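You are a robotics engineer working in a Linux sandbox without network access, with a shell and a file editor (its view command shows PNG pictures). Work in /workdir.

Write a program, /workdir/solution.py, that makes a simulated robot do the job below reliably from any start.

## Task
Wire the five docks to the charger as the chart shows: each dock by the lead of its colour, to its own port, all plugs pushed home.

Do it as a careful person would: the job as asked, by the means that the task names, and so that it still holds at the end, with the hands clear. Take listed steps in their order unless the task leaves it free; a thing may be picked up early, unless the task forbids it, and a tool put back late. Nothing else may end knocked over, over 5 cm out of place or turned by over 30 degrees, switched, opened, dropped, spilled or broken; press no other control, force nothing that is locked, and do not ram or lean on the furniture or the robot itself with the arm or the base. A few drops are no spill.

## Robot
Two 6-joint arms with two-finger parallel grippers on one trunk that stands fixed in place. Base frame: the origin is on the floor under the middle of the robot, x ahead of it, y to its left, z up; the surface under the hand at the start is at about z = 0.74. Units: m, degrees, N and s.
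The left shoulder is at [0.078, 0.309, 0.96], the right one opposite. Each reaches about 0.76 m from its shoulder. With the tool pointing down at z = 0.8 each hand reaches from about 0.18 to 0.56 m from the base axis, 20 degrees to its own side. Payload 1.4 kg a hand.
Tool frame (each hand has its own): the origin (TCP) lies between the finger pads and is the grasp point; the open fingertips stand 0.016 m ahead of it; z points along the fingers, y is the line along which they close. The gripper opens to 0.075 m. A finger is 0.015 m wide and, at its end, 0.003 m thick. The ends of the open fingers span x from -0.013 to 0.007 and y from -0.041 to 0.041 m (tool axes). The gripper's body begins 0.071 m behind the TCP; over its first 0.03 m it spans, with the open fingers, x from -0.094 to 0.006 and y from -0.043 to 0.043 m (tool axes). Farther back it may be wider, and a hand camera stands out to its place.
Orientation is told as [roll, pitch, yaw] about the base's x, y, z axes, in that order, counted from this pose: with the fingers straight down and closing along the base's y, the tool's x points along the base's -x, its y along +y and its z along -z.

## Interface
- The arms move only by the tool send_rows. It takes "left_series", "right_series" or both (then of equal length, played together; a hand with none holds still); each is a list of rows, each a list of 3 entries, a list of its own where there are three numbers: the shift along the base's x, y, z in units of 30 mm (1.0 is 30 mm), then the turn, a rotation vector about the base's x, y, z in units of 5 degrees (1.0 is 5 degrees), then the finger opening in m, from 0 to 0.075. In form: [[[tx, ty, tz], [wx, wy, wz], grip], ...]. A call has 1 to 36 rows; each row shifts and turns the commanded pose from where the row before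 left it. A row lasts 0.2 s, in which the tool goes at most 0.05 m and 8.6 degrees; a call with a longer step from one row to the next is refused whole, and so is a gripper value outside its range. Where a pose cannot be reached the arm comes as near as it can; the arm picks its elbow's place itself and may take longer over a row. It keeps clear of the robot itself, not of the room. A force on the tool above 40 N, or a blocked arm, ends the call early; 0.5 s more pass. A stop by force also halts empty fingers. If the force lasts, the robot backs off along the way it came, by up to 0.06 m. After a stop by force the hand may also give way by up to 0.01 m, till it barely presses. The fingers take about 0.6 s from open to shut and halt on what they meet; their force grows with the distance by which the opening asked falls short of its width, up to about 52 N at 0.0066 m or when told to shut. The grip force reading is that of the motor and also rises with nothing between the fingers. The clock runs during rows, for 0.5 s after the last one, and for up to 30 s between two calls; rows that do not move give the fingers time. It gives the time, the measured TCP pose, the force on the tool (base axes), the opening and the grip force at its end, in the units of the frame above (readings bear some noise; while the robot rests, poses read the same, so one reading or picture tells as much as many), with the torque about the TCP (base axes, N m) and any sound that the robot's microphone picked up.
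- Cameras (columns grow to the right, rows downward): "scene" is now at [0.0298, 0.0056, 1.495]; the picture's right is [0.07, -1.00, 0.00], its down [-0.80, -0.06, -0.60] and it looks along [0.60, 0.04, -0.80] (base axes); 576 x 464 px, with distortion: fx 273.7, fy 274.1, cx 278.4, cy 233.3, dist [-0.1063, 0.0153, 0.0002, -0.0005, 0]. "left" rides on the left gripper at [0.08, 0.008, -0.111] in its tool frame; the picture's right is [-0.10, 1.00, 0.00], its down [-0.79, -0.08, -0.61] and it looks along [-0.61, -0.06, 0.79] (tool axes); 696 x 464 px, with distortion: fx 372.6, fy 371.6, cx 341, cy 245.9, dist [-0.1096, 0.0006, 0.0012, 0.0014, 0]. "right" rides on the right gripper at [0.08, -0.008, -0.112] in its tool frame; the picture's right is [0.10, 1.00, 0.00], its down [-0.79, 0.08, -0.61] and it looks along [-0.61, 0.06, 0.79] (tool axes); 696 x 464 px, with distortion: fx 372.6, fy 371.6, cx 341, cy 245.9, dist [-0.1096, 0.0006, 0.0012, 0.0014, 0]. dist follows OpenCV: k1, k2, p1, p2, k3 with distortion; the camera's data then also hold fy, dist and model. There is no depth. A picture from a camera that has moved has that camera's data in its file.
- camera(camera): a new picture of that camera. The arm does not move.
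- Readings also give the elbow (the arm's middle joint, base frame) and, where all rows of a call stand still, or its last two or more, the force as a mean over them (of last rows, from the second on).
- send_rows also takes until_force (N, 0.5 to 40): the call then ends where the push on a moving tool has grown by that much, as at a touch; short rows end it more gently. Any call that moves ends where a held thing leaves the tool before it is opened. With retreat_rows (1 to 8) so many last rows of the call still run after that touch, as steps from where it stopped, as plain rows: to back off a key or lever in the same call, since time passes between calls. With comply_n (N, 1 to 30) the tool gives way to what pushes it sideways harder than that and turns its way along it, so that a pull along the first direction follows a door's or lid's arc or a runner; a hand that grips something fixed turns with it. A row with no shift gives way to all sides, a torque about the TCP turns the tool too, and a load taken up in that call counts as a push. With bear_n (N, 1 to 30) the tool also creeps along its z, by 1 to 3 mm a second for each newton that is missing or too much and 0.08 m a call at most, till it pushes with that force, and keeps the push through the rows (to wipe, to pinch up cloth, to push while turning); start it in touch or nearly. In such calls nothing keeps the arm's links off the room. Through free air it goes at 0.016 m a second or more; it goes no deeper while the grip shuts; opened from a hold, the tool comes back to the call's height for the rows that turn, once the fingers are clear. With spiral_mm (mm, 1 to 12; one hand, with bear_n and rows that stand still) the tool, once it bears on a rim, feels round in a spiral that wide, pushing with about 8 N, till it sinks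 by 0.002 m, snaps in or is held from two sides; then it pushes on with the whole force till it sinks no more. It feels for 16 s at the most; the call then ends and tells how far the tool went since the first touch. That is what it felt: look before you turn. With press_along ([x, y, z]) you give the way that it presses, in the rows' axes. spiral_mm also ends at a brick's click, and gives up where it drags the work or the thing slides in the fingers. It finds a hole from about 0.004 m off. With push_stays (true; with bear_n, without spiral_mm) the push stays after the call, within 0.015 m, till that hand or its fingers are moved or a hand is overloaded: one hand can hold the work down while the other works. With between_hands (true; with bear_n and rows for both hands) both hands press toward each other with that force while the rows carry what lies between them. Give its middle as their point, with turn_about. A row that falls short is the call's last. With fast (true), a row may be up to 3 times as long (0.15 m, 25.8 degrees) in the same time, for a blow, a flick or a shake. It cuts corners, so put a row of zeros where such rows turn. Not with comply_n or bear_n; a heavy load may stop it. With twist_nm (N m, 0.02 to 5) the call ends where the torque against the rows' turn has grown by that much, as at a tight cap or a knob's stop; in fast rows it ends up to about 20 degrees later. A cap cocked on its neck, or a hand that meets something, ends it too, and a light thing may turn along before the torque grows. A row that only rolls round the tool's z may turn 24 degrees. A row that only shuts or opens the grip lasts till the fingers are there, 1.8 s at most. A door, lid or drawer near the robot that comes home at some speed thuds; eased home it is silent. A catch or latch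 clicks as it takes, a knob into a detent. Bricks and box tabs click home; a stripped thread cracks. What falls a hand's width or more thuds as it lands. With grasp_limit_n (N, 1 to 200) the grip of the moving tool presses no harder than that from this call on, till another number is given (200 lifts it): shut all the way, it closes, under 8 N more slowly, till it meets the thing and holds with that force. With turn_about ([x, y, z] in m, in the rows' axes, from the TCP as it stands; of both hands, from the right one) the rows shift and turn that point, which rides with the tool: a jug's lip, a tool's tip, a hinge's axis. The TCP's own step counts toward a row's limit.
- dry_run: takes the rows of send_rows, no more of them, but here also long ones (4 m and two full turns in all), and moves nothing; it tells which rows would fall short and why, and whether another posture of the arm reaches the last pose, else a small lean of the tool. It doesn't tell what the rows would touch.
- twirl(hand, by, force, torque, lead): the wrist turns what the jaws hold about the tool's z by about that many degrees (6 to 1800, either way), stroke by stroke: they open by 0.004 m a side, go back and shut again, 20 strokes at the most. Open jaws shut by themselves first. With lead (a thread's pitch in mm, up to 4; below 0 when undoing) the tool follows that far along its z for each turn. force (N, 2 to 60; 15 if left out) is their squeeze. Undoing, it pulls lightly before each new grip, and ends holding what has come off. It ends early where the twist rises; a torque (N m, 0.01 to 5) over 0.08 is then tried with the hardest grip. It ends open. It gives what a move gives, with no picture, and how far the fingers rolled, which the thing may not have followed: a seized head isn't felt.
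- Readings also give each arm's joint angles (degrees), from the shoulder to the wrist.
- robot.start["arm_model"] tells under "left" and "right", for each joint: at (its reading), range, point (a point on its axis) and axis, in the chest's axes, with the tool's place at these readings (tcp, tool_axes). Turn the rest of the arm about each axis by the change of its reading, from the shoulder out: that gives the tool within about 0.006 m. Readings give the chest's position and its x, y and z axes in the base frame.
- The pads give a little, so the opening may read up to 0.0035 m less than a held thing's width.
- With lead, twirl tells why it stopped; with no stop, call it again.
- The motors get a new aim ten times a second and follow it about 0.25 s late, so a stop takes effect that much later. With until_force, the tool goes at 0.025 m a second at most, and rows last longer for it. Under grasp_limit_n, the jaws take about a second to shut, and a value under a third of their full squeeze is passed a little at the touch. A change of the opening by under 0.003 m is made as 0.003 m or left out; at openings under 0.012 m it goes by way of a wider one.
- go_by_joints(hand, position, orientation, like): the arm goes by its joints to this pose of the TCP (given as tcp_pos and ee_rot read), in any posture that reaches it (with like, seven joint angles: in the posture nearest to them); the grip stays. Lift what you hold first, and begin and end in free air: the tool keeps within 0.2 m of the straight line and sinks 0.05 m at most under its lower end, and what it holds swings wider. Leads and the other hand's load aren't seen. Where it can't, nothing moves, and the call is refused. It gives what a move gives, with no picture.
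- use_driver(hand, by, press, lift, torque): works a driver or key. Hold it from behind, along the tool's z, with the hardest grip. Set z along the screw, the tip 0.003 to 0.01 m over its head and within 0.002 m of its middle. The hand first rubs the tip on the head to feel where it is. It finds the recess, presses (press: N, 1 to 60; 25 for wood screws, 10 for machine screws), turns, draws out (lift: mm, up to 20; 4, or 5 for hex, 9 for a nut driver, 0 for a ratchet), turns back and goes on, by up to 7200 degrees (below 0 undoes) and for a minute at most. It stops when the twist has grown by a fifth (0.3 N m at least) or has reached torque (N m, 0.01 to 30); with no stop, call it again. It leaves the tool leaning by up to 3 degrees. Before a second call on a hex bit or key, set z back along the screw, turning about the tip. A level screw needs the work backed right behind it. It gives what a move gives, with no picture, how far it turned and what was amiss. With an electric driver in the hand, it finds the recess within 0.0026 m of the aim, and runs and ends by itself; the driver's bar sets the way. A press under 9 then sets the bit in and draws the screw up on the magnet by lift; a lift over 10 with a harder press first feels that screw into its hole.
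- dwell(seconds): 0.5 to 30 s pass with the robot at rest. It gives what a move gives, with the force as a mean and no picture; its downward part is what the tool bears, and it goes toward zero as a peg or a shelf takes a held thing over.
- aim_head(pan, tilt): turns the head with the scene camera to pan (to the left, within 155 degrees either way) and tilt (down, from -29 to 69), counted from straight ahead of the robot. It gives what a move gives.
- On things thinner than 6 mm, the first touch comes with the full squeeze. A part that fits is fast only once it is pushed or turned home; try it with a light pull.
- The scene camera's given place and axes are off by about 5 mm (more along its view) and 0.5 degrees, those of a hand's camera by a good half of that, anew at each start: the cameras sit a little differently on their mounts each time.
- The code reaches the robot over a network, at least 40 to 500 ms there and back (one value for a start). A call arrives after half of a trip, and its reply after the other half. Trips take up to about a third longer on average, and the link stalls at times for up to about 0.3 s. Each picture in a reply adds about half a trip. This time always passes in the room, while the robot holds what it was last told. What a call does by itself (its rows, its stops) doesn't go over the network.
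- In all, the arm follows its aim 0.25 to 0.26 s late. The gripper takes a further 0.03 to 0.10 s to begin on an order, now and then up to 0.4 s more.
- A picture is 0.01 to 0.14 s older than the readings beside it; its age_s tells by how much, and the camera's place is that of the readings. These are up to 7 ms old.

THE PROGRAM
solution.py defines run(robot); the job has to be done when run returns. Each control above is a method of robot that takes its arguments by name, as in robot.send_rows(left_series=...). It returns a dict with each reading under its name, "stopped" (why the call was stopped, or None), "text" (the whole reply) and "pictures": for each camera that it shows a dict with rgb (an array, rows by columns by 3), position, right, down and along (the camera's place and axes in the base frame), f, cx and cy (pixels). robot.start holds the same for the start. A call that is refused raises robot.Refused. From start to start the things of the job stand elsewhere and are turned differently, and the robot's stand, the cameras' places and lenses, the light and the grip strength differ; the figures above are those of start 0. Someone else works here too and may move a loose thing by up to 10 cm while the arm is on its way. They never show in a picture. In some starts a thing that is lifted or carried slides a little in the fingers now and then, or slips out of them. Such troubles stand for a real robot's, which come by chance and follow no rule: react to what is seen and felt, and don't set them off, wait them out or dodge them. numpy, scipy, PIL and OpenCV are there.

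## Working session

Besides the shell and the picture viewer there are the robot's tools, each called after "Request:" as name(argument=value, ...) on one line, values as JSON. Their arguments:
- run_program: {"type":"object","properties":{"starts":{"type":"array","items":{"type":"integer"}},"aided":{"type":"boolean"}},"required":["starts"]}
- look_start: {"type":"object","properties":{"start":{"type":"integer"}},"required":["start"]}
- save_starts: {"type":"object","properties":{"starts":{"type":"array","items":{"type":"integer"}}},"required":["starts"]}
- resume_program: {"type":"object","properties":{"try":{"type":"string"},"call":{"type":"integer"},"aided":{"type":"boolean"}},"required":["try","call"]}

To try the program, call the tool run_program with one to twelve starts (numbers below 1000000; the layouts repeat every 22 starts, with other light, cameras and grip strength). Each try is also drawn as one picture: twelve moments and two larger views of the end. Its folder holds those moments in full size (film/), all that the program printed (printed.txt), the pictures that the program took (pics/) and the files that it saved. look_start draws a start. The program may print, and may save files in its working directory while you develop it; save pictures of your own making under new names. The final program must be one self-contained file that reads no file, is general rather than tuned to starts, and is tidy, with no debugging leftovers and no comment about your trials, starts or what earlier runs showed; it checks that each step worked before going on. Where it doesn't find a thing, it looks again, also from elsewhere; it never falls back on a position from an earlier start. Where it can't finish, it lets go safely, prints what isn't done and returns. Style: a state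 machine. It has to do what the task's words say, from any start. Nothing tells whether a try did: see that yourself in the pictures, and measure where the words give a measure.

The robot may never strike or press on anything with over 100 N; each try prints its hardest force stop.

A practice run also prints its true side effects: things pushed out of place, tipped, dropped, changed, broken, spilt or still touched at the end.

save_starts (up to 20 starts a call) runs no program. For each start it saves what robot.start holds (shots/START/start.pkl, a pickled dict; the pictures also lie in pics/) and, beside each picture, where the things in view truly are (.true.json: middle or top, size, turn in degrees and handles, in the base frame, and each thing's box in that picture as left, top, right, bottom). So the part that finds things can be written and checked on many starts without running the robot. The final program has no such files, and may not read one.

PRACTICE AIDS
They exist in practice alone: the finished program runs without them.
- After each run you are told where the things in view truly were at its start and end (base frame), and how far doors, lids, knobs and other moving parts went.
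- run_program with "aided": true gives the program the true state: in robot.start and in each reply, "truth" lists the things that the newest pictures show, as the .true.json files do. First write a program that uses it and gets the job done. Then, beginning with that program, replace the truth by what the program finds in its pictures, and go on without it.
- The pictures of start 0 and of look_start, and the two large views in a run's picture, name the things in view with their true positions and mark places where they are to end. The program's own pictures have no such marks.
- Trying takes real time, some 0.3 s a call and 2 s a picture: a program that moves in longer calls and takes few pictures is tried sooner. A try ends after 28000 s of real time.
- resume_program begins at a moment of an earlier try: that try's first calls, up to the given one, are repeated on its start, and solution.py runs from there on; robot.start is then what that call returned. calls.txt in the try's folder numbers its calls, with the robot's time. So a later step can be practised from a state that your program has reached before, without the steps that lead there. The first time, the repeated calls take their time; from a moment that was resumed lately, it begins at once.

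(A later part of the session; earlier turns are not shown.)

```bash
cd /workdir && wc -l src/*.py && cat build.sh && ls runs 2>/dev/null | tail -5; ls
```

```text
   156 src/p1_core.py
   251 src/p2_arm.py
   204 src/p3_head.py
   201 src/p4_hand.py
   347 src/p5_plug.py
   207 src/p6_plan.py
   786 src/p7_job.py
  2152 total
#!/bin/bash
cd /workdir
if [ "$1" = final ]; then cat src/p*.py > solution.py; else cat src/p*.py dev/dbg.py dev/hooks.py $1 > solution.py; fi
python3 -m py_compile solution.py
067_start495
067_start498
068_start427
069_start427
070_start427
__pycache__
build.sh
dev
pics
runs
shots
solution.py
src
start0
tmp
```

```bash
cd /workdir && cat src/p1_core.py src/p2_arm.py
```

```text
import itertools

import cv2
import numpy as np
from scipy import ndimage
from scipy.optimize import least_squares, lsq_linear
from scipy.spatial.transform import Rotation

# ----------------------------------------------------------------------------
# Geometry. Lengths in metres, angles in radians, z up, x into the sockets.
# ----------------------------------------------------------------------------

DEG = np.pi / 180
EX, EY, EZ = np.eye(3)
TABLE = 0.74
SIDES = ("left", "right")


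class Setback(Exception):
    """A step did not work; the state machine decides what to try next."""


def turn(axis, angle):
    """Rotation matrices about the x, y or z axis (0, 1, 2)."""
    angle = np.asarray(angle, float)
    i, j = (axis + 1) % 3, (axis + 2) % 3
    m = np.zeros(angle.shape + (3, 3))
    m[..., axis, axis] = 1
    m[..., i, i] = m[..., j, j] = np.cos(angle)
    m[..., j, i] = np.sin(angle)
    m[..., i, j] = -m[..., j, i]
    return m


def tool_axes(yaw, pitch, roll=0.0):
    """Tool axes with the fingers pitched forward from straight down."""
    return turn(2, yaw) @ turn(0, roll) @ turn(1, np.pi - np.asarray(pitch))


def spin(vector):
    return Rotation.from_rotvec(vector).as_matrix()


def spin_between(new, old):
    return Rotation.from_matrix(new @ np.swapaxes(old, -1, -2)).as_rotvec()


def apply(axes, vector):
    return (axes @ np.asarray(vector, float)[..., None])[..., 0]


def wrap(angle):
    return (angle + np.pi) % (2 * np.pi) - np.pi


def length(vector):
    return np.linalg.norm(vector, axis=-1)


def bearing(vector):
    return np.arctan2(vector[..., 1], vector[..., 0])


class Linkage:
    """Kinematics of one arm: a base turn, three parallel joints and a wrist."""

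    def __init__(self, model, chest):
        used = [0, 1, 3, 4, 5, 6]
        points = np.array(model["point"])[used] + chest
        tcp = np.array(model["tcp"]) + chest
        self.start = tcp, Rotation.from_matrix(np.transpose(model["tool_axes"])).as_matrix()
        fingers = self.start[1][:, 2]
        wrist = points[5] + fingers * ((points[4] - points[5]) @ fingers)
        self.base = np.r_[points[0, :2], points[1, 2]]
        chain = np.vstack([points[1:4], wrist]) - self.base
        self.shoulder = length(chain[0])
        self.links = length(np.diff(chain, axis=0))
        self.tool = (tcp - wrist) @ self.start[1]
        self.limits = np.tile([-np.pi, np.pi], (6, 1))
        q = self.inverse(*self.start)[0]
        sense = np.sign((self.forward(q)[3] * np.array(model["axis"])[used]).sum(1))
        room = (np.array(model["range"]) - np.array(model["at"])[:, None])[used] * DEG
        self.limits = np.sort(q[:, None] + sense[:, None] * room, 1)

    def forward(self, q):
        """TCP, tool axes, and the joints' points and axes."""
        slopes = np.cumsum(q[..., 1:4], -1)
        yaw = turn(2, q[..., 0])
        out, across = yaw[..., 0], yaw[..., 1]
        points = [self.base + 0 * out, self.base + self.shoulder * out]
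        for k, link in enumerate(self.links):
            slope = slopes[..., k, None]
            points.append(points[-1] + link * (np.sin(slope) * out + np.cos(slope) * EZ))
        wrist = yaw @ turn(1, slopes[..., 2])
        axes = wrist @ turn(0, q[..., 4] - np.pi / 2) @ turn(2, q[..., 5])
        hinges = [EZ + 0 * out, across, across, across, wrist[..., 0], axes[..., 2]]
        return (points[-1] + axes @ self.tool, axes,
                np.stack(points + points[-1:], -2), np.stack(hinges, -2))

    def inverse(self, tcp, axes):
        """Joint angles and their margin to the limits (below zero: out of reach)."""
        wrist = tcp - axes @ self.tool - self.base
        q1 = bearing(wrist)
        m = turn(2, -q1) @ axes
        slope = np.arctan2(m[..., 0, 2], m[..., 2, 2]) % (2 * np.pi)
        upper, fore, hand = self.links
        r = length(wrist[..., :2]) - self.shoulder - hand * np.sin(slope)
        z = wrist[..., 2] - hand * np.cos(slope)
        cosine = (r * r + z * z - upper ** 2 - fore ** 2) / (2 * upper * fore)
        q3 = np.arccos(np.clip(cosine, -1, 1))
        q2 = np.arctan2(r, z) - np.arctan2(fore * np.sin(q3), upper + fore * np.cos(q3))
        q5 = np.pi / 2 - np.arcsin(np.clip(m[..., 1, 2], -1, 1))
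        q6 = np.arctan2(m[..., 1, 0], m[..., 1, 1])
        q = np.stack(np.broadcast_arrays(q1, q2, q3, slope - q2 - q3, q5, q6), -1)
        margin = np.minimum(q - self.limits[:, 0], self.limits[:, 1] - q).min(-1)
        return q, np.minimum(margin, q3 - 15 * DEG)

    def weight_torque(self, q):
        """Rough torque of the arm's own weight at each joint."""
        _, axes, points, hinges = self.forward(q)
        centres = np.concatenate([(points[..., 1:4, :] + points[..., 2:5, :]) / 2,
                                  points[..., 5:, :] + axes[..., None, :, 2] * 0.035,
                                  points[..., 5:, :] + axes[..., None, :, 2] * 0.095], -2)
        weights = -9.81 * np.array([1.5, 1.0, 0.45, 0.4, 0.7]) * np.triu(np.ones((6, 5)), -1)
        levers = weights @ centres - weights.sum(1)[:, None] * points
        return (np.cross(levers, EZ) * hinges).sum(-1)


class Friction:
    """Learns how far each soft joint trails its command, by direction and load."""

    PRIOR = DEG * np.array([[0, 0, .35, 0], [.3, -.05, .3, .105], [-.1, 0, .25, .11],
                            [.3, -.5, .45, .35], [0, -.7, .6, .35], [0, 0, .55, 0]])
    DOUBT = DEG * np.array([[.08, 0, .08, 0], [.3, .04, .15, .02], [.3, .05, .15, .02],
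                            [.5, .5, .15, .15], [.15, .5, .12, .15], [.1, 0, .12, 0]])

    def __init__(self):
        self.terms = self.PRIOR.copy()
        self.doubt = np.array([np.diag(d ** 2) for d in self.DOUBT])

    @staticmethod
    def features(load, way):
        return np.stack(np.broadcast_arrays(1.0, load, way, way * abs(load)), -1)

    def lag(self, load, way):
        return (self.features(load, way) * self.terms).sum(-1)

    def learn(self, load, way, lag, travel):
        drift = (0.03 * DEG) ** 2 * (1 + min(travel / (3 * DEG), 12))
        for j in np.nonzero(way)[0]:
            f = self.features(load[j], way[j])
            self.doubt[j] += np.diag([drift, 0, drift / 3, 0])
            spread = self.doubt[j] @ f
            gain = spread / (f @ spread + (0.1 * DEG) ** 2)
            self.terms[j] += gain * np.clip(lag[j] - f @ self.terms[j], -0.8 * DEG, 0.8 * DEG)
            self.doubt[j] -= np.outer(gain, spread)


class View:
    """One picture with its lens and the place it was taken from."""

    def __init__(self, picture):
        self.rgb = np.asarray(picture["rgb"])
        self.lens = np.array([[picture["f"], 0, picture["cx"]],
                              [0, picture.get("fy", picture["f"]), picture["cy"]], [0, 0, 1.0]])
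        self.dist = np.array(picture.get("dist", np.zeros(5)), float)
        axes = np.transpose([picture["right"], picture["down"], picture["along"]])
        self.told = np.array(picture["position"], float), Rotation.from_matrix(axes).as_matrix()
        self.origin, self.axes = self.told

    def pixels(self, local):
        """Pixels of points in camera axes; points well out of view land far outside."""
        depth = np.maximum(local[..., 2], 1e-4)
        x, y = local[..., 0] / depth, local[..., 1] / depth
        r = np.minimum(x * x + y * y, 2.5)
        k1, k2, p1, p2, k3 = self.dist
        gain = 1 + r * (k1 + r * (k2 + r * k3))
        x0, y0 = np.clip(x, -2, 2), np.clip(y, -2, 2)
        bent = np.stack([x * gain + 2 * p1 * x0 * y0 + p2 * (r + 2 * x0 * x0),
                         y * gain + 2 * p2 * x0 * y0 + p1 * (r + 2 * y0 * y0)], -1)
        return bent * np.diag(self.lens)[:2] + self.lens[:2, 2]

    def project(self, points):
        return self.pixels((points - self.origin) @ self.axes)

    def sees(self, points, border=0):
        uv = self.project(points)
        return ((uv >= border) & (uv <= np.array(self.rgb.shape[1::-1]) - 1 - border)).all(-1)

    def rays(self, uv):
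        uv = np.asarray(uv, float)
        flat = cv2.undistortPointsIter(uv.reshape(-1, 1, 2), self.lens, self.dist, None, None,
                                       (cv2.TERM_CRITERIA_COUNT, 25, 0)).reshape(uv.shape)
        return np.concatenate([flat, np.ones(uv.shape[:-1] + (1,))], -1) @ self.axes.T

    def on_plane(self, uv, axis, value):
        rays = self.rays(uv)
        return self.origin + rays * ((value - self.origin[axis]) / rays[..., axis])[..., None]

    def sample(self, image, points, smooth=cv2.INTER_LINEAR):
        """The image at a grid of points in space; zero where they are out of view."""
        uv = np.clip(self.project(points), -1e4, 1e4).astype(np.float32)
        return cv2.remap(image, uv[..., 0], uv[..., 1], smooth)


# ----------------------------------------------------------------------------
# One arm: where its hand truly is, and how to move it in spite of soft joints.
# ----------------------------------------------------------------------------

OPEN = 0.075
OFFSET, SHIFT, MOUNT_TURN, MOUNT_SHIFT, PLAY, SAG = (
    slice(0, 6), slice(6, 9), slice(9, 12), slice(12, 15), slice(15, 21), slice(21, 27))
MODEL_PRIOR = np.r_[np.zeros(15), DEG * np.array([.22, .06, .03, 0, .1, 0]),
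                    0, .0015, .002, .006, .002, 0]
MODEL_DOUBT = np.r_[DEG * np.array([1, 1.5, 1.5, 4, 4, 4]), [.03] * 3, [.5 * DEG] * 3, [.003] * 3,
                    DEG * np.array([.08, .05, .04, .04, .08, .04]),
                    1e-5, .0007, .001, .002, .002, 1e-5]
SOFTNESS = np.array([.0135, .014, .015, .107, .105, .1])    # radians per newton metre
PLAY_WIDTH = 0.2 * DEG


class Arm:
    def __init__(self, robot, side):
        self.robot, self.side = robot, side
        chest = np.array([0, 0, round(robot.start["chest position"][2], 3)])
        self.linkage = Linkage(robot.start["arm_model"][side], chest)
        self.friction = Friction()
        self.model = MODEL_PRIOR.copy()
        tcp, axes = self.linkage.start
        origin, camera = View(robot.start["pictures"][side]).told
        self.mount = (origin - tcp) @ axes, axes.T @ camera
        self.q = self.command = self.linkage.inverse(tcp, axes)[0]
        self.slack = np.zeros(6)
        self.grip = OPEN
        self.reply = robot.start
        self.heard = []
        self.adrift = False

    # -- the calibrated model

    def true_pose(self, q, slack, model=None, load=None):
        model = self.model if model is None else model
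        load = self.linkage.weight_torque(q) if load is None else load
        tcp, axes, _, _ = self.linkage.forward(
            q + model[OFFSET] - model[PLAY] * slack + model[SAG] * load)
        return tcp + model[SHIFT], axes

    def camera_in_tool(self, model=None):
        model = self.model if model is None else model
        return self.mount[0] + model[MOUNT_SHIFT], spin(model[MOUNT_TURN]) @ self.mount[1]

    def camera_pose(self, tcp, axes, model=None):
        origin, camera = self.camera_in_tool(model)
        return tcp + axes @ origin, axes @ camera

    def joints_for(self, tcp, axes):
        """Motor angles (play left aside) for a true pose, and their margin."""
        q, margin = self.linkage.inverse(tcp - self.model[SHIFT], axes)
        motors = q - self.model[OFFSET] - self.model[SAG] * self.linkage.weight_torque(q)
        limits = self.linkage.limits
        return motors, np.minimum(margin, np.minimum(motors - limits[:, 0], limits[:, 1] - motors).min(-1))

    @property
    def pose(self):
        return self.true_pose(self.q, self.slack)

    @property
    def width(self):
        return self.reply[self.side + "_width"]

    def look(self):
        view = View(self.robot.camera(camera=self.side)["pictures"][self.side])
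        axes = view.told[1] @ self.mount[1].T
        self.note(self.linkage.inverse(view.told[0] - axes @ self.mount[0], axes)[0])
        view.arm, view.q, view.slack, view.width = self, self.q, self.slack, self.width
        return self.place(view)

    def place(self, view):
        view.tool = self.true_pose(view.q, view.slack)
        view.origin, view.axes = self.camera_pose(*view.tool)
        return view

    # -- moving

    def note(self, q):
        self.slack = np.clip(self.slack + (q - self.q) / PLAY_WIDTH, -1, 1)
        self.q = q

    def read(self, reply):
        self.reply = reply
        axes = Rotation.from_euler("xyz", reply[self.side + "_ee_rot"], degrees=True).as_matrix()
        self.note(self.linkage.inverse(np.array(reply[self.side + "_tcp_pos"]), axes @ turn(1, np.pi))[0])

    def send(self, commands, hold):
        """Plays joint commands as rows; returns why the robot stopped, or None."""
        commands = np.vstack([self.command, commands])
        tcp, axes, _, _ = self.linkage.forward(commands)
        rows = []
        for k in range(1, len(commands)):
            shift, twist = tcp[k] - tcp[k - 1], spin_between(axes[k], axes[k - 1]) / DEG
            n = int(max(length(shift) / 0.049, length(twist) / 8.5)) + 1
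            rows += [[(shift / 0.03 / n).tolist(), (twist / 5 / n).tolist(), self.grip]] * n
        rows += [[[0, 0, 0], [0, 0, 0], self.grip]] * hold
        self.command = commands[-1]
        for part in np.array_split(np.arange(len(rows)), (len(rows) + 35) // 36):
            reply = self.robot.send_rows(**{self.side + "_series": [rows[k] for k in part]})
            self.adrift |= bool(reply["stopped"]) or "out of reach" in reply["text"]
            if reply.get("heard"):
                self.heard.append(str(reply["heard"]))
            if reply["stopped"]:
                break
        return reply

    def follow(self, tcp, axes, force=None, hold=2, free=True):
        """Follows true poses, one a row, leading each joint by its friction.

        force: one push per row (newtons, base axes) and the point where it acts.
        """
        links, margin = self.joints_for(tcp, axes)
        if margin.min() < 0.5 * DEG:
            raise Setback("a pose is out of reach")
        loads = self.linkage.weight_torque(links)
        play = self.model[PLAY]
        start = self.q
        target, link = self.q.copy(), self.q - play * self.slack
        middle = self.friction.lag(loads[0], 0)
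        lead = np.clip((self.command - self.q - middle) / (self.friction.lag(loads[0], 1) - middle), -.6, .6)
        way, turned, commands = np.zeros(6), self.q.copy(), []
        for wanted, load in zip(links, loads):
            moves = abs(wanted - link) > np.where(np.sign(wanted - link) == way, 0, 0.08 * DEG)
            new_way = np.where(moves, np.sign(wanted - link), way)
            turned = np.where(new_way != way, target, turned)
            link = np.where(moves, wanted, link)
            target = np.where(moves, wanted + play * new_way, target)
            way = new_way
            commands.append(target + self.friction.lag(load, np.where(way != 0, way, lead * 0.5)))
        commands = np.array(commands)
        if force is not None:
            pushes, point = force
            _, _, points, hinges = self.linkage.forward(links)
            levers = np.cross(hinges, point - self.model[SHIFT] - points)
            commands += apply(levers, pushes) * SOFTNESS
        reply = self.send(commands, hold)
        self.note(turned)
        self.read(reply)
        if reply["stopped"]:
            self.command = self.q.copy()
        elif free and force is None and hold >= 2 and not self.adrift:
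            settled = (self.q - turned) * way > 0.7 * DEG
            self.friction.learn(loads[-1], way * settled, self.command - self.q, length(self.q - start))
        return reply["stopped"]

    def settle(self):
        """In free air after a stop: makes the robot's command known again."""
        if self.adrift:
            reply, q = self.reply, self.q
            self.read(self.robot.go_by_joints(
                hand=self.side, position=list(reply[self.side + "_tcp_pos"]),
                orientation=list(reply[self.side + "_ee_rot"]), like=list(reply[self.side + "_joint angles"])))
            self.command, self.adrift = q, False

    @staticmethod
    def sweep(poses, step, twist, ease=True):
        """Rows through a list of poses, slowing down at the end."""
        legs = [(a, b[0] - a[0], spin_between(b[1], a[1])) for a, b in zip(poses, poses[1:])]
        spans = np.array([max(length(d) / step, length(w) / twist, 1e-6) for _, d, w in legs])
        total = spans.sum()
        tail = [gap for gap in (0.85, 0.3, 0.08) if gap < total * 0.8] if ease else []
        run = total - (tail[0] if tail else 0)
        marks = np.r_[np.linspace(0, run, int(np.ceil(run)) + 1)[1:], total - np.array(tail[1:] + [0] * bool(tail))]
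        tcp, axes = [], []
        for mark in marks:
            k = min(np.searchsorted(np.cumsum(spans), mark - 1e-9), len(legs) - 1)
            (p, a), d, w = legs[k]
            part = (mark - spans[:k].sum()) / spans[k]
            tcp.append(p + d * part)
            axes.append(spin(w * part) @ a)
        return np.array(tcp), np.array(axes)

    def move(self, *poses, step=0.03, twist=6.5 * DEG, hold=2, free=True):
        self.travel(*self.sweep([self.pose, *poses], step, twist), hold=hold, free=free)

    def travel(self, tcp, axes, **options):
        stop = self.follow(tcp, axes, **options)
        if stop:
            raise Setback(f"the {self.side} arm stopped: {stop}")

    def rise(self, height):
        """Lifts the hand from wherever it is, as straight as the joints' limits allow."""
        q, commands = self.q, []
        for _ in range(4):
            tcp, _, points, hinges = self.linkage.forward(q)
            rates = np.hstack([np.cross(hinges, tcp - points), 0.05 * hinges]).T
            room = (self.linkage.limits - q[:, None]) * 0.5 + [0.2 * DEG, -0.2 * DEG]
            q = q + lsq_linear(rates, np.r_[EZ * height / 4, 0, 0, 0], room.clip(-8 * DEG, 8 * DEG).T).x
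            commands.append(q + self.friction.lag(self.linkage.weight_torque(q), np.sign(q - self.q)))
        reply = self.send(np.array(commands), 2)
        self.read(reply)
        if reply["stopped"]:
            self.command = self.q.copy()

    def set_grip(self, opening, rows=3):
        self.grip = float(np.clip(opening, 0, OPEN))
        reply = self.send(np.empty((0, 6)), rows)
        self.read(reply)
        if reply["stopped"]:
            self.command = self.q.copy()
```

```bash
cd /workdir && cat src/p3_head.py src/p4_hand.py
```

```text
# ----------------------------------------------------------------------------
# The things of the job, and what the head camera tells about them.
# ----------------------------------------------------------------------------

COUNT = 5
SOCKET_HEIGHT = TABLE + 0.034
DOCK = np.array([0.09, 0.074, 0.056])           # depth, width, height
CHARGER = np.array([0.09, 0.195, 0.06])
PORT_PITCH = 0.036
CHART_LEAN, HEADER_HEIGHT = 28 * DEG, TABLE + 0.25
FIRST_SWATCH, ROW_PITCH = (216, 76), 41         # pixels in a head-on picture of the chart
TINT_AXES = np.array([[0.707, -0.707, 0], [0.408, 0.408, -0.816]], np.float32)
HEADER_TINT = np.array([-0.35, -0.17])
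PALETTE = {"blue": (58, 102, 190), "green": (70, 160, 88), "pink": (230, 146, 183),
           "red": (200, 72, 63), "yellow": (230, 199, 74)}

CELL = 0.002
MAP = np.stack(np.meshgrid(np.arange(0.16, 0.8, CELL), np.arange(-0.75, 0.75, CELL), [0.0],
                           indexing="ij"), -1)[:, :, 0]


def blur(image, sigma):
    return cv2.GaussianBlur(image.astype(np.float32), (0, 0), sigma)


def disc(radius):
    return cv2.getStructuringElement(cv2.MORPH_ELLIPSE, (2 * radius + 1,) * 2)


def tint(rgb):
    """Colour without its brightness, as a point in the plane; grey is at the origin."""
    return np.log(np.asarray(rgb, np.float32) + 6) @ TINT_AXES.T


def along(hue, colour, spread):
    """How much of a colour each tint holds; zero where its hue is another."""
    share = hue @ colour / (colour @ colour)
    return share * (share * length(colour) > length(hue) * np.cos(spread))


def peaks(score, floor, spacing, most):
    """Indices of the highest local maxima, each at least a spacing from the others."""
    score, found = score.copy(), []
    while len(found) < most and score.max() > floor:
        at = np.array(np.unravel_index(score.argmax(), score.shape))
        found.append(at)
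        low, high = np.maximum(at - spacing, 0), at + spacing + 1
        score[low[0]:high[0], low[1]:high[1]] = -np.inf
    return found


def table_tint(*views):
    """The tint and the brightness of the table's top."""
    middle = MAP[60:180:4, 200:550:4] + EZ * TABLE
    colours = np.vstack([view.sample(view.rgb, middle)[view.sees(middle)] for view in views])
    return np.median(tint(colours), 0), np.median(colours.sum(1))


def bare(hue):
    """Where tints, counted from the table's usual one, may be the table's in daylight or in shade."""
    return (abs(hue[..., 0] - 0.3 * hue[..., 1]) < 0.06) & (abs(hue[..., 1]) < 0.15)


def window_mean(image, xs, ys):
    """Mean of a table map over a window given in metres from each cell."""
    (x0, x1), (y0, y1) = np.round(np.array([xs, ys]) / CELL).astype(int)
    mean = cv2.blur(image.astype(np.float32), (y1 - y0 + 1, x1 - x0 + 1), anchor=(0, 0))
    return ndimage.shift(mean, (-x0, -y0), order=0)


def dock_score(white):
    """How well each cell fits the front edge of a white box with a tab before it."""
    half, thick = DOCK[1] / 2, cv2.morphologyEx(white.astype(np.uint8), cv2.MORPH_OPEN, disc(5))
    return (window_mean(white + thick, (0.002, 0.02), (-half, half))
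            + window_mean(white, (-0.018, -0.004), (-0.008, 0.008))
            - window_mean(white, (-0.02, -0.002), (0.016, half))
            - window_mean(white, (-0.02, -0.002), (-half, -0.016))
            - window_mean(thick, (-0.06, -0.03), (-half, half)) * 2) / 2


def find_fixtures(view):
    """Middles of the front foot edges of the charger and the docks, and the docks' white."""
    ground, bright = table_tint(view)
    top = view.sample(view.rgb, MAP + EZ * TABLE)
    hue, light = tint(blur(top, 1)) - ground, top.sum(-1) / bright
    plain = bare(hue) & (light > 0.4)
    dark = (light < 0.45) & (length(hue) < 0.45) & (light > 0)
    pale = (length(hue - [0.08, 0.18]) < 0.22) & (light > 0.45)

    half = CHARGER[1] / 2
    score = (window_mean(dark, (0.002, 0.03), (-half, half))
             + window_mean(dark, (0.05, 0.08), (-half, half))
             - window_mean(dark, (-0.03, -0.002), (-half, half))
             - window_mean(dark, (0.002, 0.03), (half, half + 0.02)) / 2
             - window_mean(dark, (0.002, 0.03), (-half - 0.02, -half)) / 2)
    score[window_mean(plain, (-0.1, -0.02), (-half, half)) < 0.4] = 0
    found = peaks(score, 1.0, 1, 1)
    if not found:
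        raise Setback("no charger in view")
    charger = MAP[tuple(found[0])] + EZ * TABLE

    # A dock is warmer in tint than the table before it, in whatever light; or it is burnt out.
    before = cv2.medianBlur((hue[..., 1] * 400 + 128).clip(0, 255).astype(np.uint8), 35)
    warmth = hue[..., 1] - (np.roll(before, 35, 0) - 128.0) / 400 + (top.max(-1) > 250)
    score = np.max([dock_score(pale & (warmth > least)) for least in (0.05, 0.08, 0.11)], 0)
    score[window_mean(plain, (-0.1, -0.03), (-DOCK[1] / 2, DOCK[1] / 2)) < 0.4] = 0
    score[MAP[..., 0] > charger[0] + CHARGER[0] / 2] = 0
    found = peaks(score, 1.1, np.array([40, 35]), COUNT)
    if len(found) < COUNT:
        raise Setback(f"only {len(found)} docks in view")
    docks = np.array(sorted((MAP[tuple(at)] + EZ * TABLE for at in found), key=lambda p: -p[1]))
    return charger, docks, np.median([tint(top[i + 3:i + 25, j - 12:j + 13]) for i, j in found], (0, 1, 2))


def blobs(mask, least):
    """Pixel lists (column, row) of the mask's parts, the largest first."""
    count, labels, stats, _ = cv2.connectedComponentsWithStats(mask.astype(np.uint8))
    order = sorted(range(1, count), key=lambda k: -stats[k, cv2.CC_STAT_AREA])
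    return [np.argwhere(labels == k)[:, ::-1] for k in order if stats[k, cv2.CC_STAT_AREA] >= least]


def find_chart(view, white):
    """A grid of points on the chart: the board under a bar of the header's colour, with a column of swatches."""
    header = along(tint(blur(view.rgb, 1.0)) - white, HEADER_TINT, 17 * DEG) > 0.3
    for radius in (5, 9, 3):
        bars = cv2.morphologyEx(header.astype(np.uint8), cv2.MORPH_CLOSE, disc(radius))
        for bar in blobs(cv2.morphologyEx(bars, cv2.MORPH_OPEN, disc(2)), 400):
            corners = cv2.boxPoints(cv2.minAreaRect(bar))
            corners = corners[np.argsort(corners[:, 0])]
            left, right = view.on_plane(corners.reshape(2, 2, 2).mean(1), 2, HEADER_HEIGHT)
            across = right - left
            down = np.cross(across, EZ) * np.sin(CHART_LEAN) - EZ * length(across) * np.cos(CHART_LEAN)
            s, t = np.meshgrid(np.linspace(-0.05, 1.05, 440), np.linspace(0, 0.75, 300))
            board = left + s[..., None] * across + t[..., None] * down
            if chart_rows(view, board):
                return board
    raise Setback("no chart in view")


def dark_strokes(grey, radius):
    paper = cv2.morphologyEx(grey, cv2.MORPH_CLOSE, disc(radius))
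    return (paper - grey) / (paper + 20)


def light_strokes(grey, radius):
    return cv2.morphologyEx(np.log(grey + 25), cv2.MORPH_TOPHAT, disc(radius))


def chart_rows(view, board):
    """For each row of the chart its swatch's tint and the ink of its name and its number."""
    rgb = view.sample(view.rgb, board, cv2.INTER_CUBIC)
    hue = tint(blur(rgb, 1.5))
    hue -= np.median(hue[50:260, 40:400], (0, 1))
    patches = blobs(cv2.morphologyEx((length(hue) > 0.13).astype(np.uint8), cv2.MORPH_OPEN, disc(6)), 350)
    spots = np.array([patch.mean(0) for patch in patches if len(patch) < 1600]).reshape(-1, 2)
    steps = (spots[:, 1] - FIRST_SWATCH[1]) / ROW_PITCH
    index = steps.round()
    fits = (abs(spots[:, 0] - FIRST_SWATCH[0]) < 16) & (abs(steps - index) < 0.4) & (0 <= index) & (index < COUNT)
    if len(set(index[fits])) < COUNT - 1:
        return None
    slope, first = np.polyfit(index[fits], spots[fits], 1)
    ink = dark_strokes(rgb.mean(-1).astype(np.float32), 6)
    return [(np.median(hue[y - 6:y + 7, x - 10:x + 11], (0, 1)),
             ink[y - 13:y + 14, x - 190:x - 26], ink[y - 17:y + 18, x + 129:x + 184])
            for x, y in (first + np.outer(range(COUNT), slope)).round().astype(int)]


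def glyph(ink, size, trim=(0, 0)):
    """Writing cut to its outline and brought to one size, with unit contrast."""
    spans = []
    for profile in (np.sort(ink, 0)[-4:].mean(0), ink.mean(1) if size[0] > size[1] else ink.max(1)):
        inked = np.nonzero(profile >= 0.6 * profile.min() + 0.4 * profile.max())[0]
        spans.append(np.array([inked[0] - 0.5, inked[-1] + 0.5]))
    xs, ys = spans[0] + np.array(trim) * np.ptp(spans[0]), spans[1]
    grid = np.meshgrid(*(np.linspace(*(s + np.ptp(s) * np.array([-2, 2]) / n), n, dtype=np.float32)
                         for s, n in zip((xs, ys), size)))
    image = blur(cv2.remap(ink, *grid, cv2.INTER_LINEAR), 1.2)
    image -= image.mean(1, keepdims=True) if size[0] > size[1] else image.mean()
    return image.ravel() / (length(image.ravel()) + 1e-9)


def likeness(written, labels, size):
    """How well each piece of writing matches each label, allowing for a loose cut."""
    cuts = list(itertools.product(np.linspace(-2, 2, 5) / size[0], repeat=2))
    ours = np.array([[glyph(ink, size, cut) for cut in cuts] for ink in written])
    return (ours @ np.array([glyph(ink, size) for ink in labels]).T).max(1)


def chart_scores(rows, docks, ports):
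    """How well each row of the chart matches each lead's colour, each dock's name and each port's number."""
    swatches, names, numbers = zip(*rows)
    return [-length(np.array(swatches)[:, None] - tint(list(PALETTE.values()))),
            likeness(names, [dock.label for dock in docks], (110, 16)),
            likeness(numbers, [port.label for port in ports], (16, 22))]


def best_match(scores):
    """The one-to-one match with the highest score, and its lead over the next best."""
    orders = np.array(list(itertools.permutations(range(len(scores)))))
    totals = scores[np.arange(len(scores)), orders].sum(1)
    second, first = np.argsort(totals)[-2:]
    return orders[first], totals[first] - totals[second]


# ----------------------------------------------------------------------------
# What the hand cameras tell: sockets, the arms' true geometry, and plugs.
# ----------------------------------------------------------------------------

FINE = 0.0004
FINGERTIP = np.array([0.0052, 0, 0.0156])
OPEN_TIPS = FINGERTIP + np.outer([-1, 1], EY) * (OPEN / 2 + 0.0019)


def face_grid(centre, half_width, below, above):
    """Points on an upright face around a centre, in the order of a head-on picture."""
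    ys = np.arange(round(half_width / FINE), -round(half_width / FINE) - 1, -1) * FINE
    zs = np.arange(round(above / FINE), -round(below / FINE) - 1, -1) * FINE
    return centre + ys[None, :, None] * EY + zs[:, None, None] * EZ


def top_of(score, grid):
    """The point of a grid where a score peaks, between its cells, and that score."""
    i, j = np.array(np.unravel_index(score[1:-1, 1:-1].argmax(), np.array(score.shape) - 2)) + 1
    point = grid[i, j].copy()
    for low, high, step in ((score[i - 1, j], score[i + 1, j], grid[i + 1, j] - point),
                            (score[i, j - 1], score[i, j + 1], grid[i, j + 1] - point)):
        point += step * np.clip((high - low) / max(4 * score[i, j] - 2 * (low + high), 1e-9), -1, 1)
    return point, score[i, j]


class Socket:
    """A dock's socket or one of the charger's ports, with the writing above it."""

    def __init__(self, point, in_dock):
        self.point, self.in_dock = point.copy(), in_dock
        self.sightings = []

    def ink(self, view, grid):
        grey = view.sample(view.rgb.mean(-1).astype(np.float32), grid, cv2.INTER_CUBIC).clip(0)
        return (dark_strokes if self.in_dock else light_strokes)(blur(grey, 0.7), 7)

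    def find(self, view, reach):
        """The socket's pixel in a view, sought within a reach of where it should be."""
        grid = face_grid(self.point, reach + 0.012, reach + 0.012, reach + 0.012)
        grid, rim = (grid[::2, ::2], 15) if self.in_dock else (grid, 30)
        if self.in_dock:
            grey = blur(view.sample(view.rgb.max(-1).astype(np.float32), grid), 0.7)
            y, z = np.meshgrid(*[np.arange(-12, 13) * 2 * FINE] * 2)
            ring = (abs(np.hypot(y / 0.0085, z / 0.0062) - 1) < 0.1).astype(np.uint8)
            score = 1 - blur(grey, 2.2) / (cv2.erode(grey, ring) + 1e-3) - 40 / (cv2.erode(grey, ring) + 40) / 2
        else:
            y, z = np.meshgrid(np.arange(-24, 25) * FINE, np.arange(-15, 16) * FINE)
            outline = np.exp(-(np.maximum(abs(y) - 0.0068, abs(z) - 0.0032) / 0.0008) ** 2)
            ink = np.pad(self.ink(view, grid), ((15, 15), (24, 24)))
            score = cv2.matchTemplate(ink, outline.astype(np.float32), cv2.TM_CCOEFF_NORMED)
        inner = np.s_[rim:-rim, rim:-rim]
        point, best = top_of(score[inner], grid[inner])
        if best < (0.25 if self.in_dock else 0.75) or not view.sees(point, 12):
            return None
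        if self.in_dock:
            grid = face_grid(point, 0.008, 0.006, 0.006)
            grey = view.sample(view.rgb.max(-1).astype(np.float32), grid)
            weight = (grey.min() * 0.35 + np.median(grey) * 0.65 - grey).clip(0)
            point = np.average(grid.reshape(-1, 3), 0, weight.ravel() + 1e-9)
        return view.project(point)

    def face_points(self, centre, rim=0.0):
        half = DOCK[1] / 2 - 0.003 if self.in_dock else PORT_PITCH / 2
        return face_grid(centre, half + rim, 0.008 + rim, 0.024 + rim)

    def learn_face(self):
        """Averages the sightings from nearest ahead into a head-on picture of the face."""
        def slant(sighting):
            ray = self.point - sighting[1].origin
            return length(ray) ** 2 / ray[0]
        inks = [self.ink(view, self.face_points(view.on_plane(uv, 0, self.point[0])))
                for _, view, uv in sorted(self.sightings, key=slant)[:3]]
        self.face = np.median(inks, 0)
        self.label = self.face[12:42] if self.in_dock else self.face[2:42, 25:-25]
        mouth = self.face[58:63, self.face.shape[1] // 2:].mean(0)
        self.round = self.in_dock and mouth[9:12].mean() < mouth[:3].mean() / 2


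class Survey:
    """Fits the arms' models, the head's mount and the sockets' places to all sightings."""

    def __init__(self, arms, head, charger, docks):
        self.arms, self.head = arms, head
        self.feet_seen = head.project(np.vstack([docks, charger]))
        lift = EZ * (SOCKET_HEIGHT - TABLE)
        self.docks = [Socket(foot + lift, True) for foot in docks]
        self.ports = [Socket(charger + lift + EY * PORT_PITCH * (COUNT // 2 - k), False) for k in range(COUNT)]
        self.sockets = self.docks + self.ports
        self.mount, self.tips = np.zeros(6), {}

    def place_head(self, view, mount=None):
        mount = self.mount if mount is None else mount
        view.origin, view.axes = view.told[0] + view.told[1] @ mount[3:], view.told[1] @ spin(mount[:3])
        return view

    @property
    def feet(self):
        """Where the docks and the charger stand."""
        return np.array([s.point for s in self.docks + [self.ports[COUNT // 2]]]) - EZ * (SOCKET_HEIGHT - TABLE)

    def fit(self):
        groups = []
        for arm in self.arms:
            seen = [(k, view, uv) for k, socket in enumerate(self.sockets)
                    for owner, view, uv in socket.sightings if owner is arm]
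            if seen:
                index, views, uv = zip(*seen)
                q = np.array([view.q for view in views])
                same = np.array([[a is b for a in views] for b in views], float)
                count = same.sum(1, keepdims=True)
                shared = np.eye(len(q)) - same / count * (1 - 1 / np.sqrt(1 + count * 9))
                groups.append((arm, views[0], list(index), np.array(uv), q, np.array([v.slack for v in views]),
                               arm.linkage.weight_torque(q), arm.linkage.forward(q)[0].mean(0), shared / 0.4))

        def unpack(x):
            return x[:6] * np.repeat([0.8 * DEG, 0.006], 3), x[6:36].reshape(-1, 3) / 1000, \
                MODEL_PRIOR + x[36:].reshape(len(groups), -1) * MODEL_DOUBT

        def misfit(x):
            mount, points, models = unpack(x)
            feet = points[[*range(COUNT), COUNT + COUNT // 2]] - EZ * (SOCKET_HEIGHT - TABLE)
            errors = [x[:6], x[36:], (points[:, 2] - SOCKET_HEIGHT) / 0.0003,
                      (np.diff(points[COUNT:], axis=0) + EY * PORT_PITCH) / 0.0001,
                      (self.place_head(self.head, mount).project(feet) - self.feet_seen) / 0.8]
            for (arm, lens, index, uv, q, slack, load, told, weight), model in zip(groups, models):
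                tcp, axes = arm.true_pose(q, slack, model, load)
                errors.append((tcp.mean(0) - told) / 0.005)
                origin, axes = arm.camera_pose(tcp, axes, model)
                off = weight @ (lens.pixels(apply(np.swapaxes(axes, 1, 2), points[index] - origin)) - uv)
                if arm in self.tips:
                    origin, axes = arm.camera_in_tool(model)
                    off = np.vstack([off, lens.pixels((OPEN_TIPS - origin) @ axes) - self.tips[arm]])
                errors.append(off / (1 + (off / 4) ** 2) ** 0.25)
            return np.concatenate([e.ravel() for e in errors])

        start = np.r_[np.zeros(6), np.ravel([s.point for s in self.sockets]) * 1000,
                      np.ravel([(group[0].model - MODEL_PRIOR) / MODEL_DOUBT for group in groups])]
        result = least_squares(misfit, start, method="lm", ftol=1e-4, max_nfev=1500)
        self.mount, points, models = unpack(result.x)
        self.place_head(self.head)
        for group, model in zip(groups, models):
            group[0].model = model
        for socket, point in zip(self.sockets, points):
            socket.point = point
            for arm, view, _ in socket.sightings:
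                arm.place(view)
        return result.cost

    def find_fingertips(self, arm, views):
        """Notes where the open fingers end: they alone are dark in all the views."""
        grey = np.percentile([view.rgb.mean(-1) for view in views], 85, axis=0)
        tips = []
        for corner in views[0].project(views[0].tool[0] + OPEN_TIPS @ views[0].tool[1].T).astype(int) - 22:
            patch = grey[corner[1]:corner[1] + 45, corner[0]:corner[0] + 45]
            for finger in blobs(patch < np.percentile(patch, [5, 80]).mean(), 100)[:1]:
                end = finger[:, 1].min()
                if end > 0 and finger[:, 1].max() == 44:
                    tips.append(corner + [finger[finger[:, 1] <= end + 2, 0].mean(), end])
        if len(tips) == 2:
            self.tips[arm] = np.array(tips)

    def sight(self, arm, view, sockets, reach):
        """Notes those of the sockets that the view shows clear of the fingers."""
        found = 0
        for socket in sockets:
            ray = socket.point - view.origin
            face = socket.face_points(socket.point)[::10, ::10]
            if (view.sees(face, 5).all() and length(ray) < min(0.36, 1.7 * ray[0])
                    and not behind_fingers(view, face).any()):
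                uv = socket.find(view, reach)
                if uv is not None:
                    socket.sightings.append((arm, view, uv))
                    found += 1
        return found


def face_shift(view, sockets, hidden):
    """How far the faces round some sockets show from where the arm's model has them."""
    rim, total, strength = 0.008, 0, 0
    n = round(rim / FINE)
    for socket in sockets:
        grid = socket.face_points(socket.point, rim)
        clear = (view.sample(hidden, grid) < 0.1) & view.sees(grid, 2) & ~behind_fingers(view, grid, 0.002)
        clear = cv2.erode(clear.astype(np.uint8), disc(3)).astype(np.float32)
        ink, face = socket.ink(view, grid) * clear, socket.face.astype(np.float32)
        face = face - blur(face, 8)
        total = total + cv2.matchTemplate(ink, face, cv2.TM_CCORR)
        strength = strength + np.array([(ink[n:-n, n:-n] ** 2).sum(), ((face * clear[n:-n, n:-n]) ** 2).sum()])
    return top_of(total / (np.sqrt(strength.prod()) + 1e-6), face_grid(np.zeros(3), rim, rim, rim))


def behind_fingers(view, points, margin=0.004):
    """Whether the hand may hide these points from its own camera."""
    tcp, axes = view.tool
    eye, rays = (view.origin - tcp) @ axes, (points - view.origin) @ axes
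    x, y, z = np.moveaxis(eye + rays * (eye[0] / np.maximum(-rays[..., :1], 1e-6)), -1, 0)
    side = abs(y) - view.width / 2
    return (z < -0.06) | ((z < 0.016 + margin) & (side > -margin) & (side < margin + 0.004 + 0.4 * (0.016 - z)))
```

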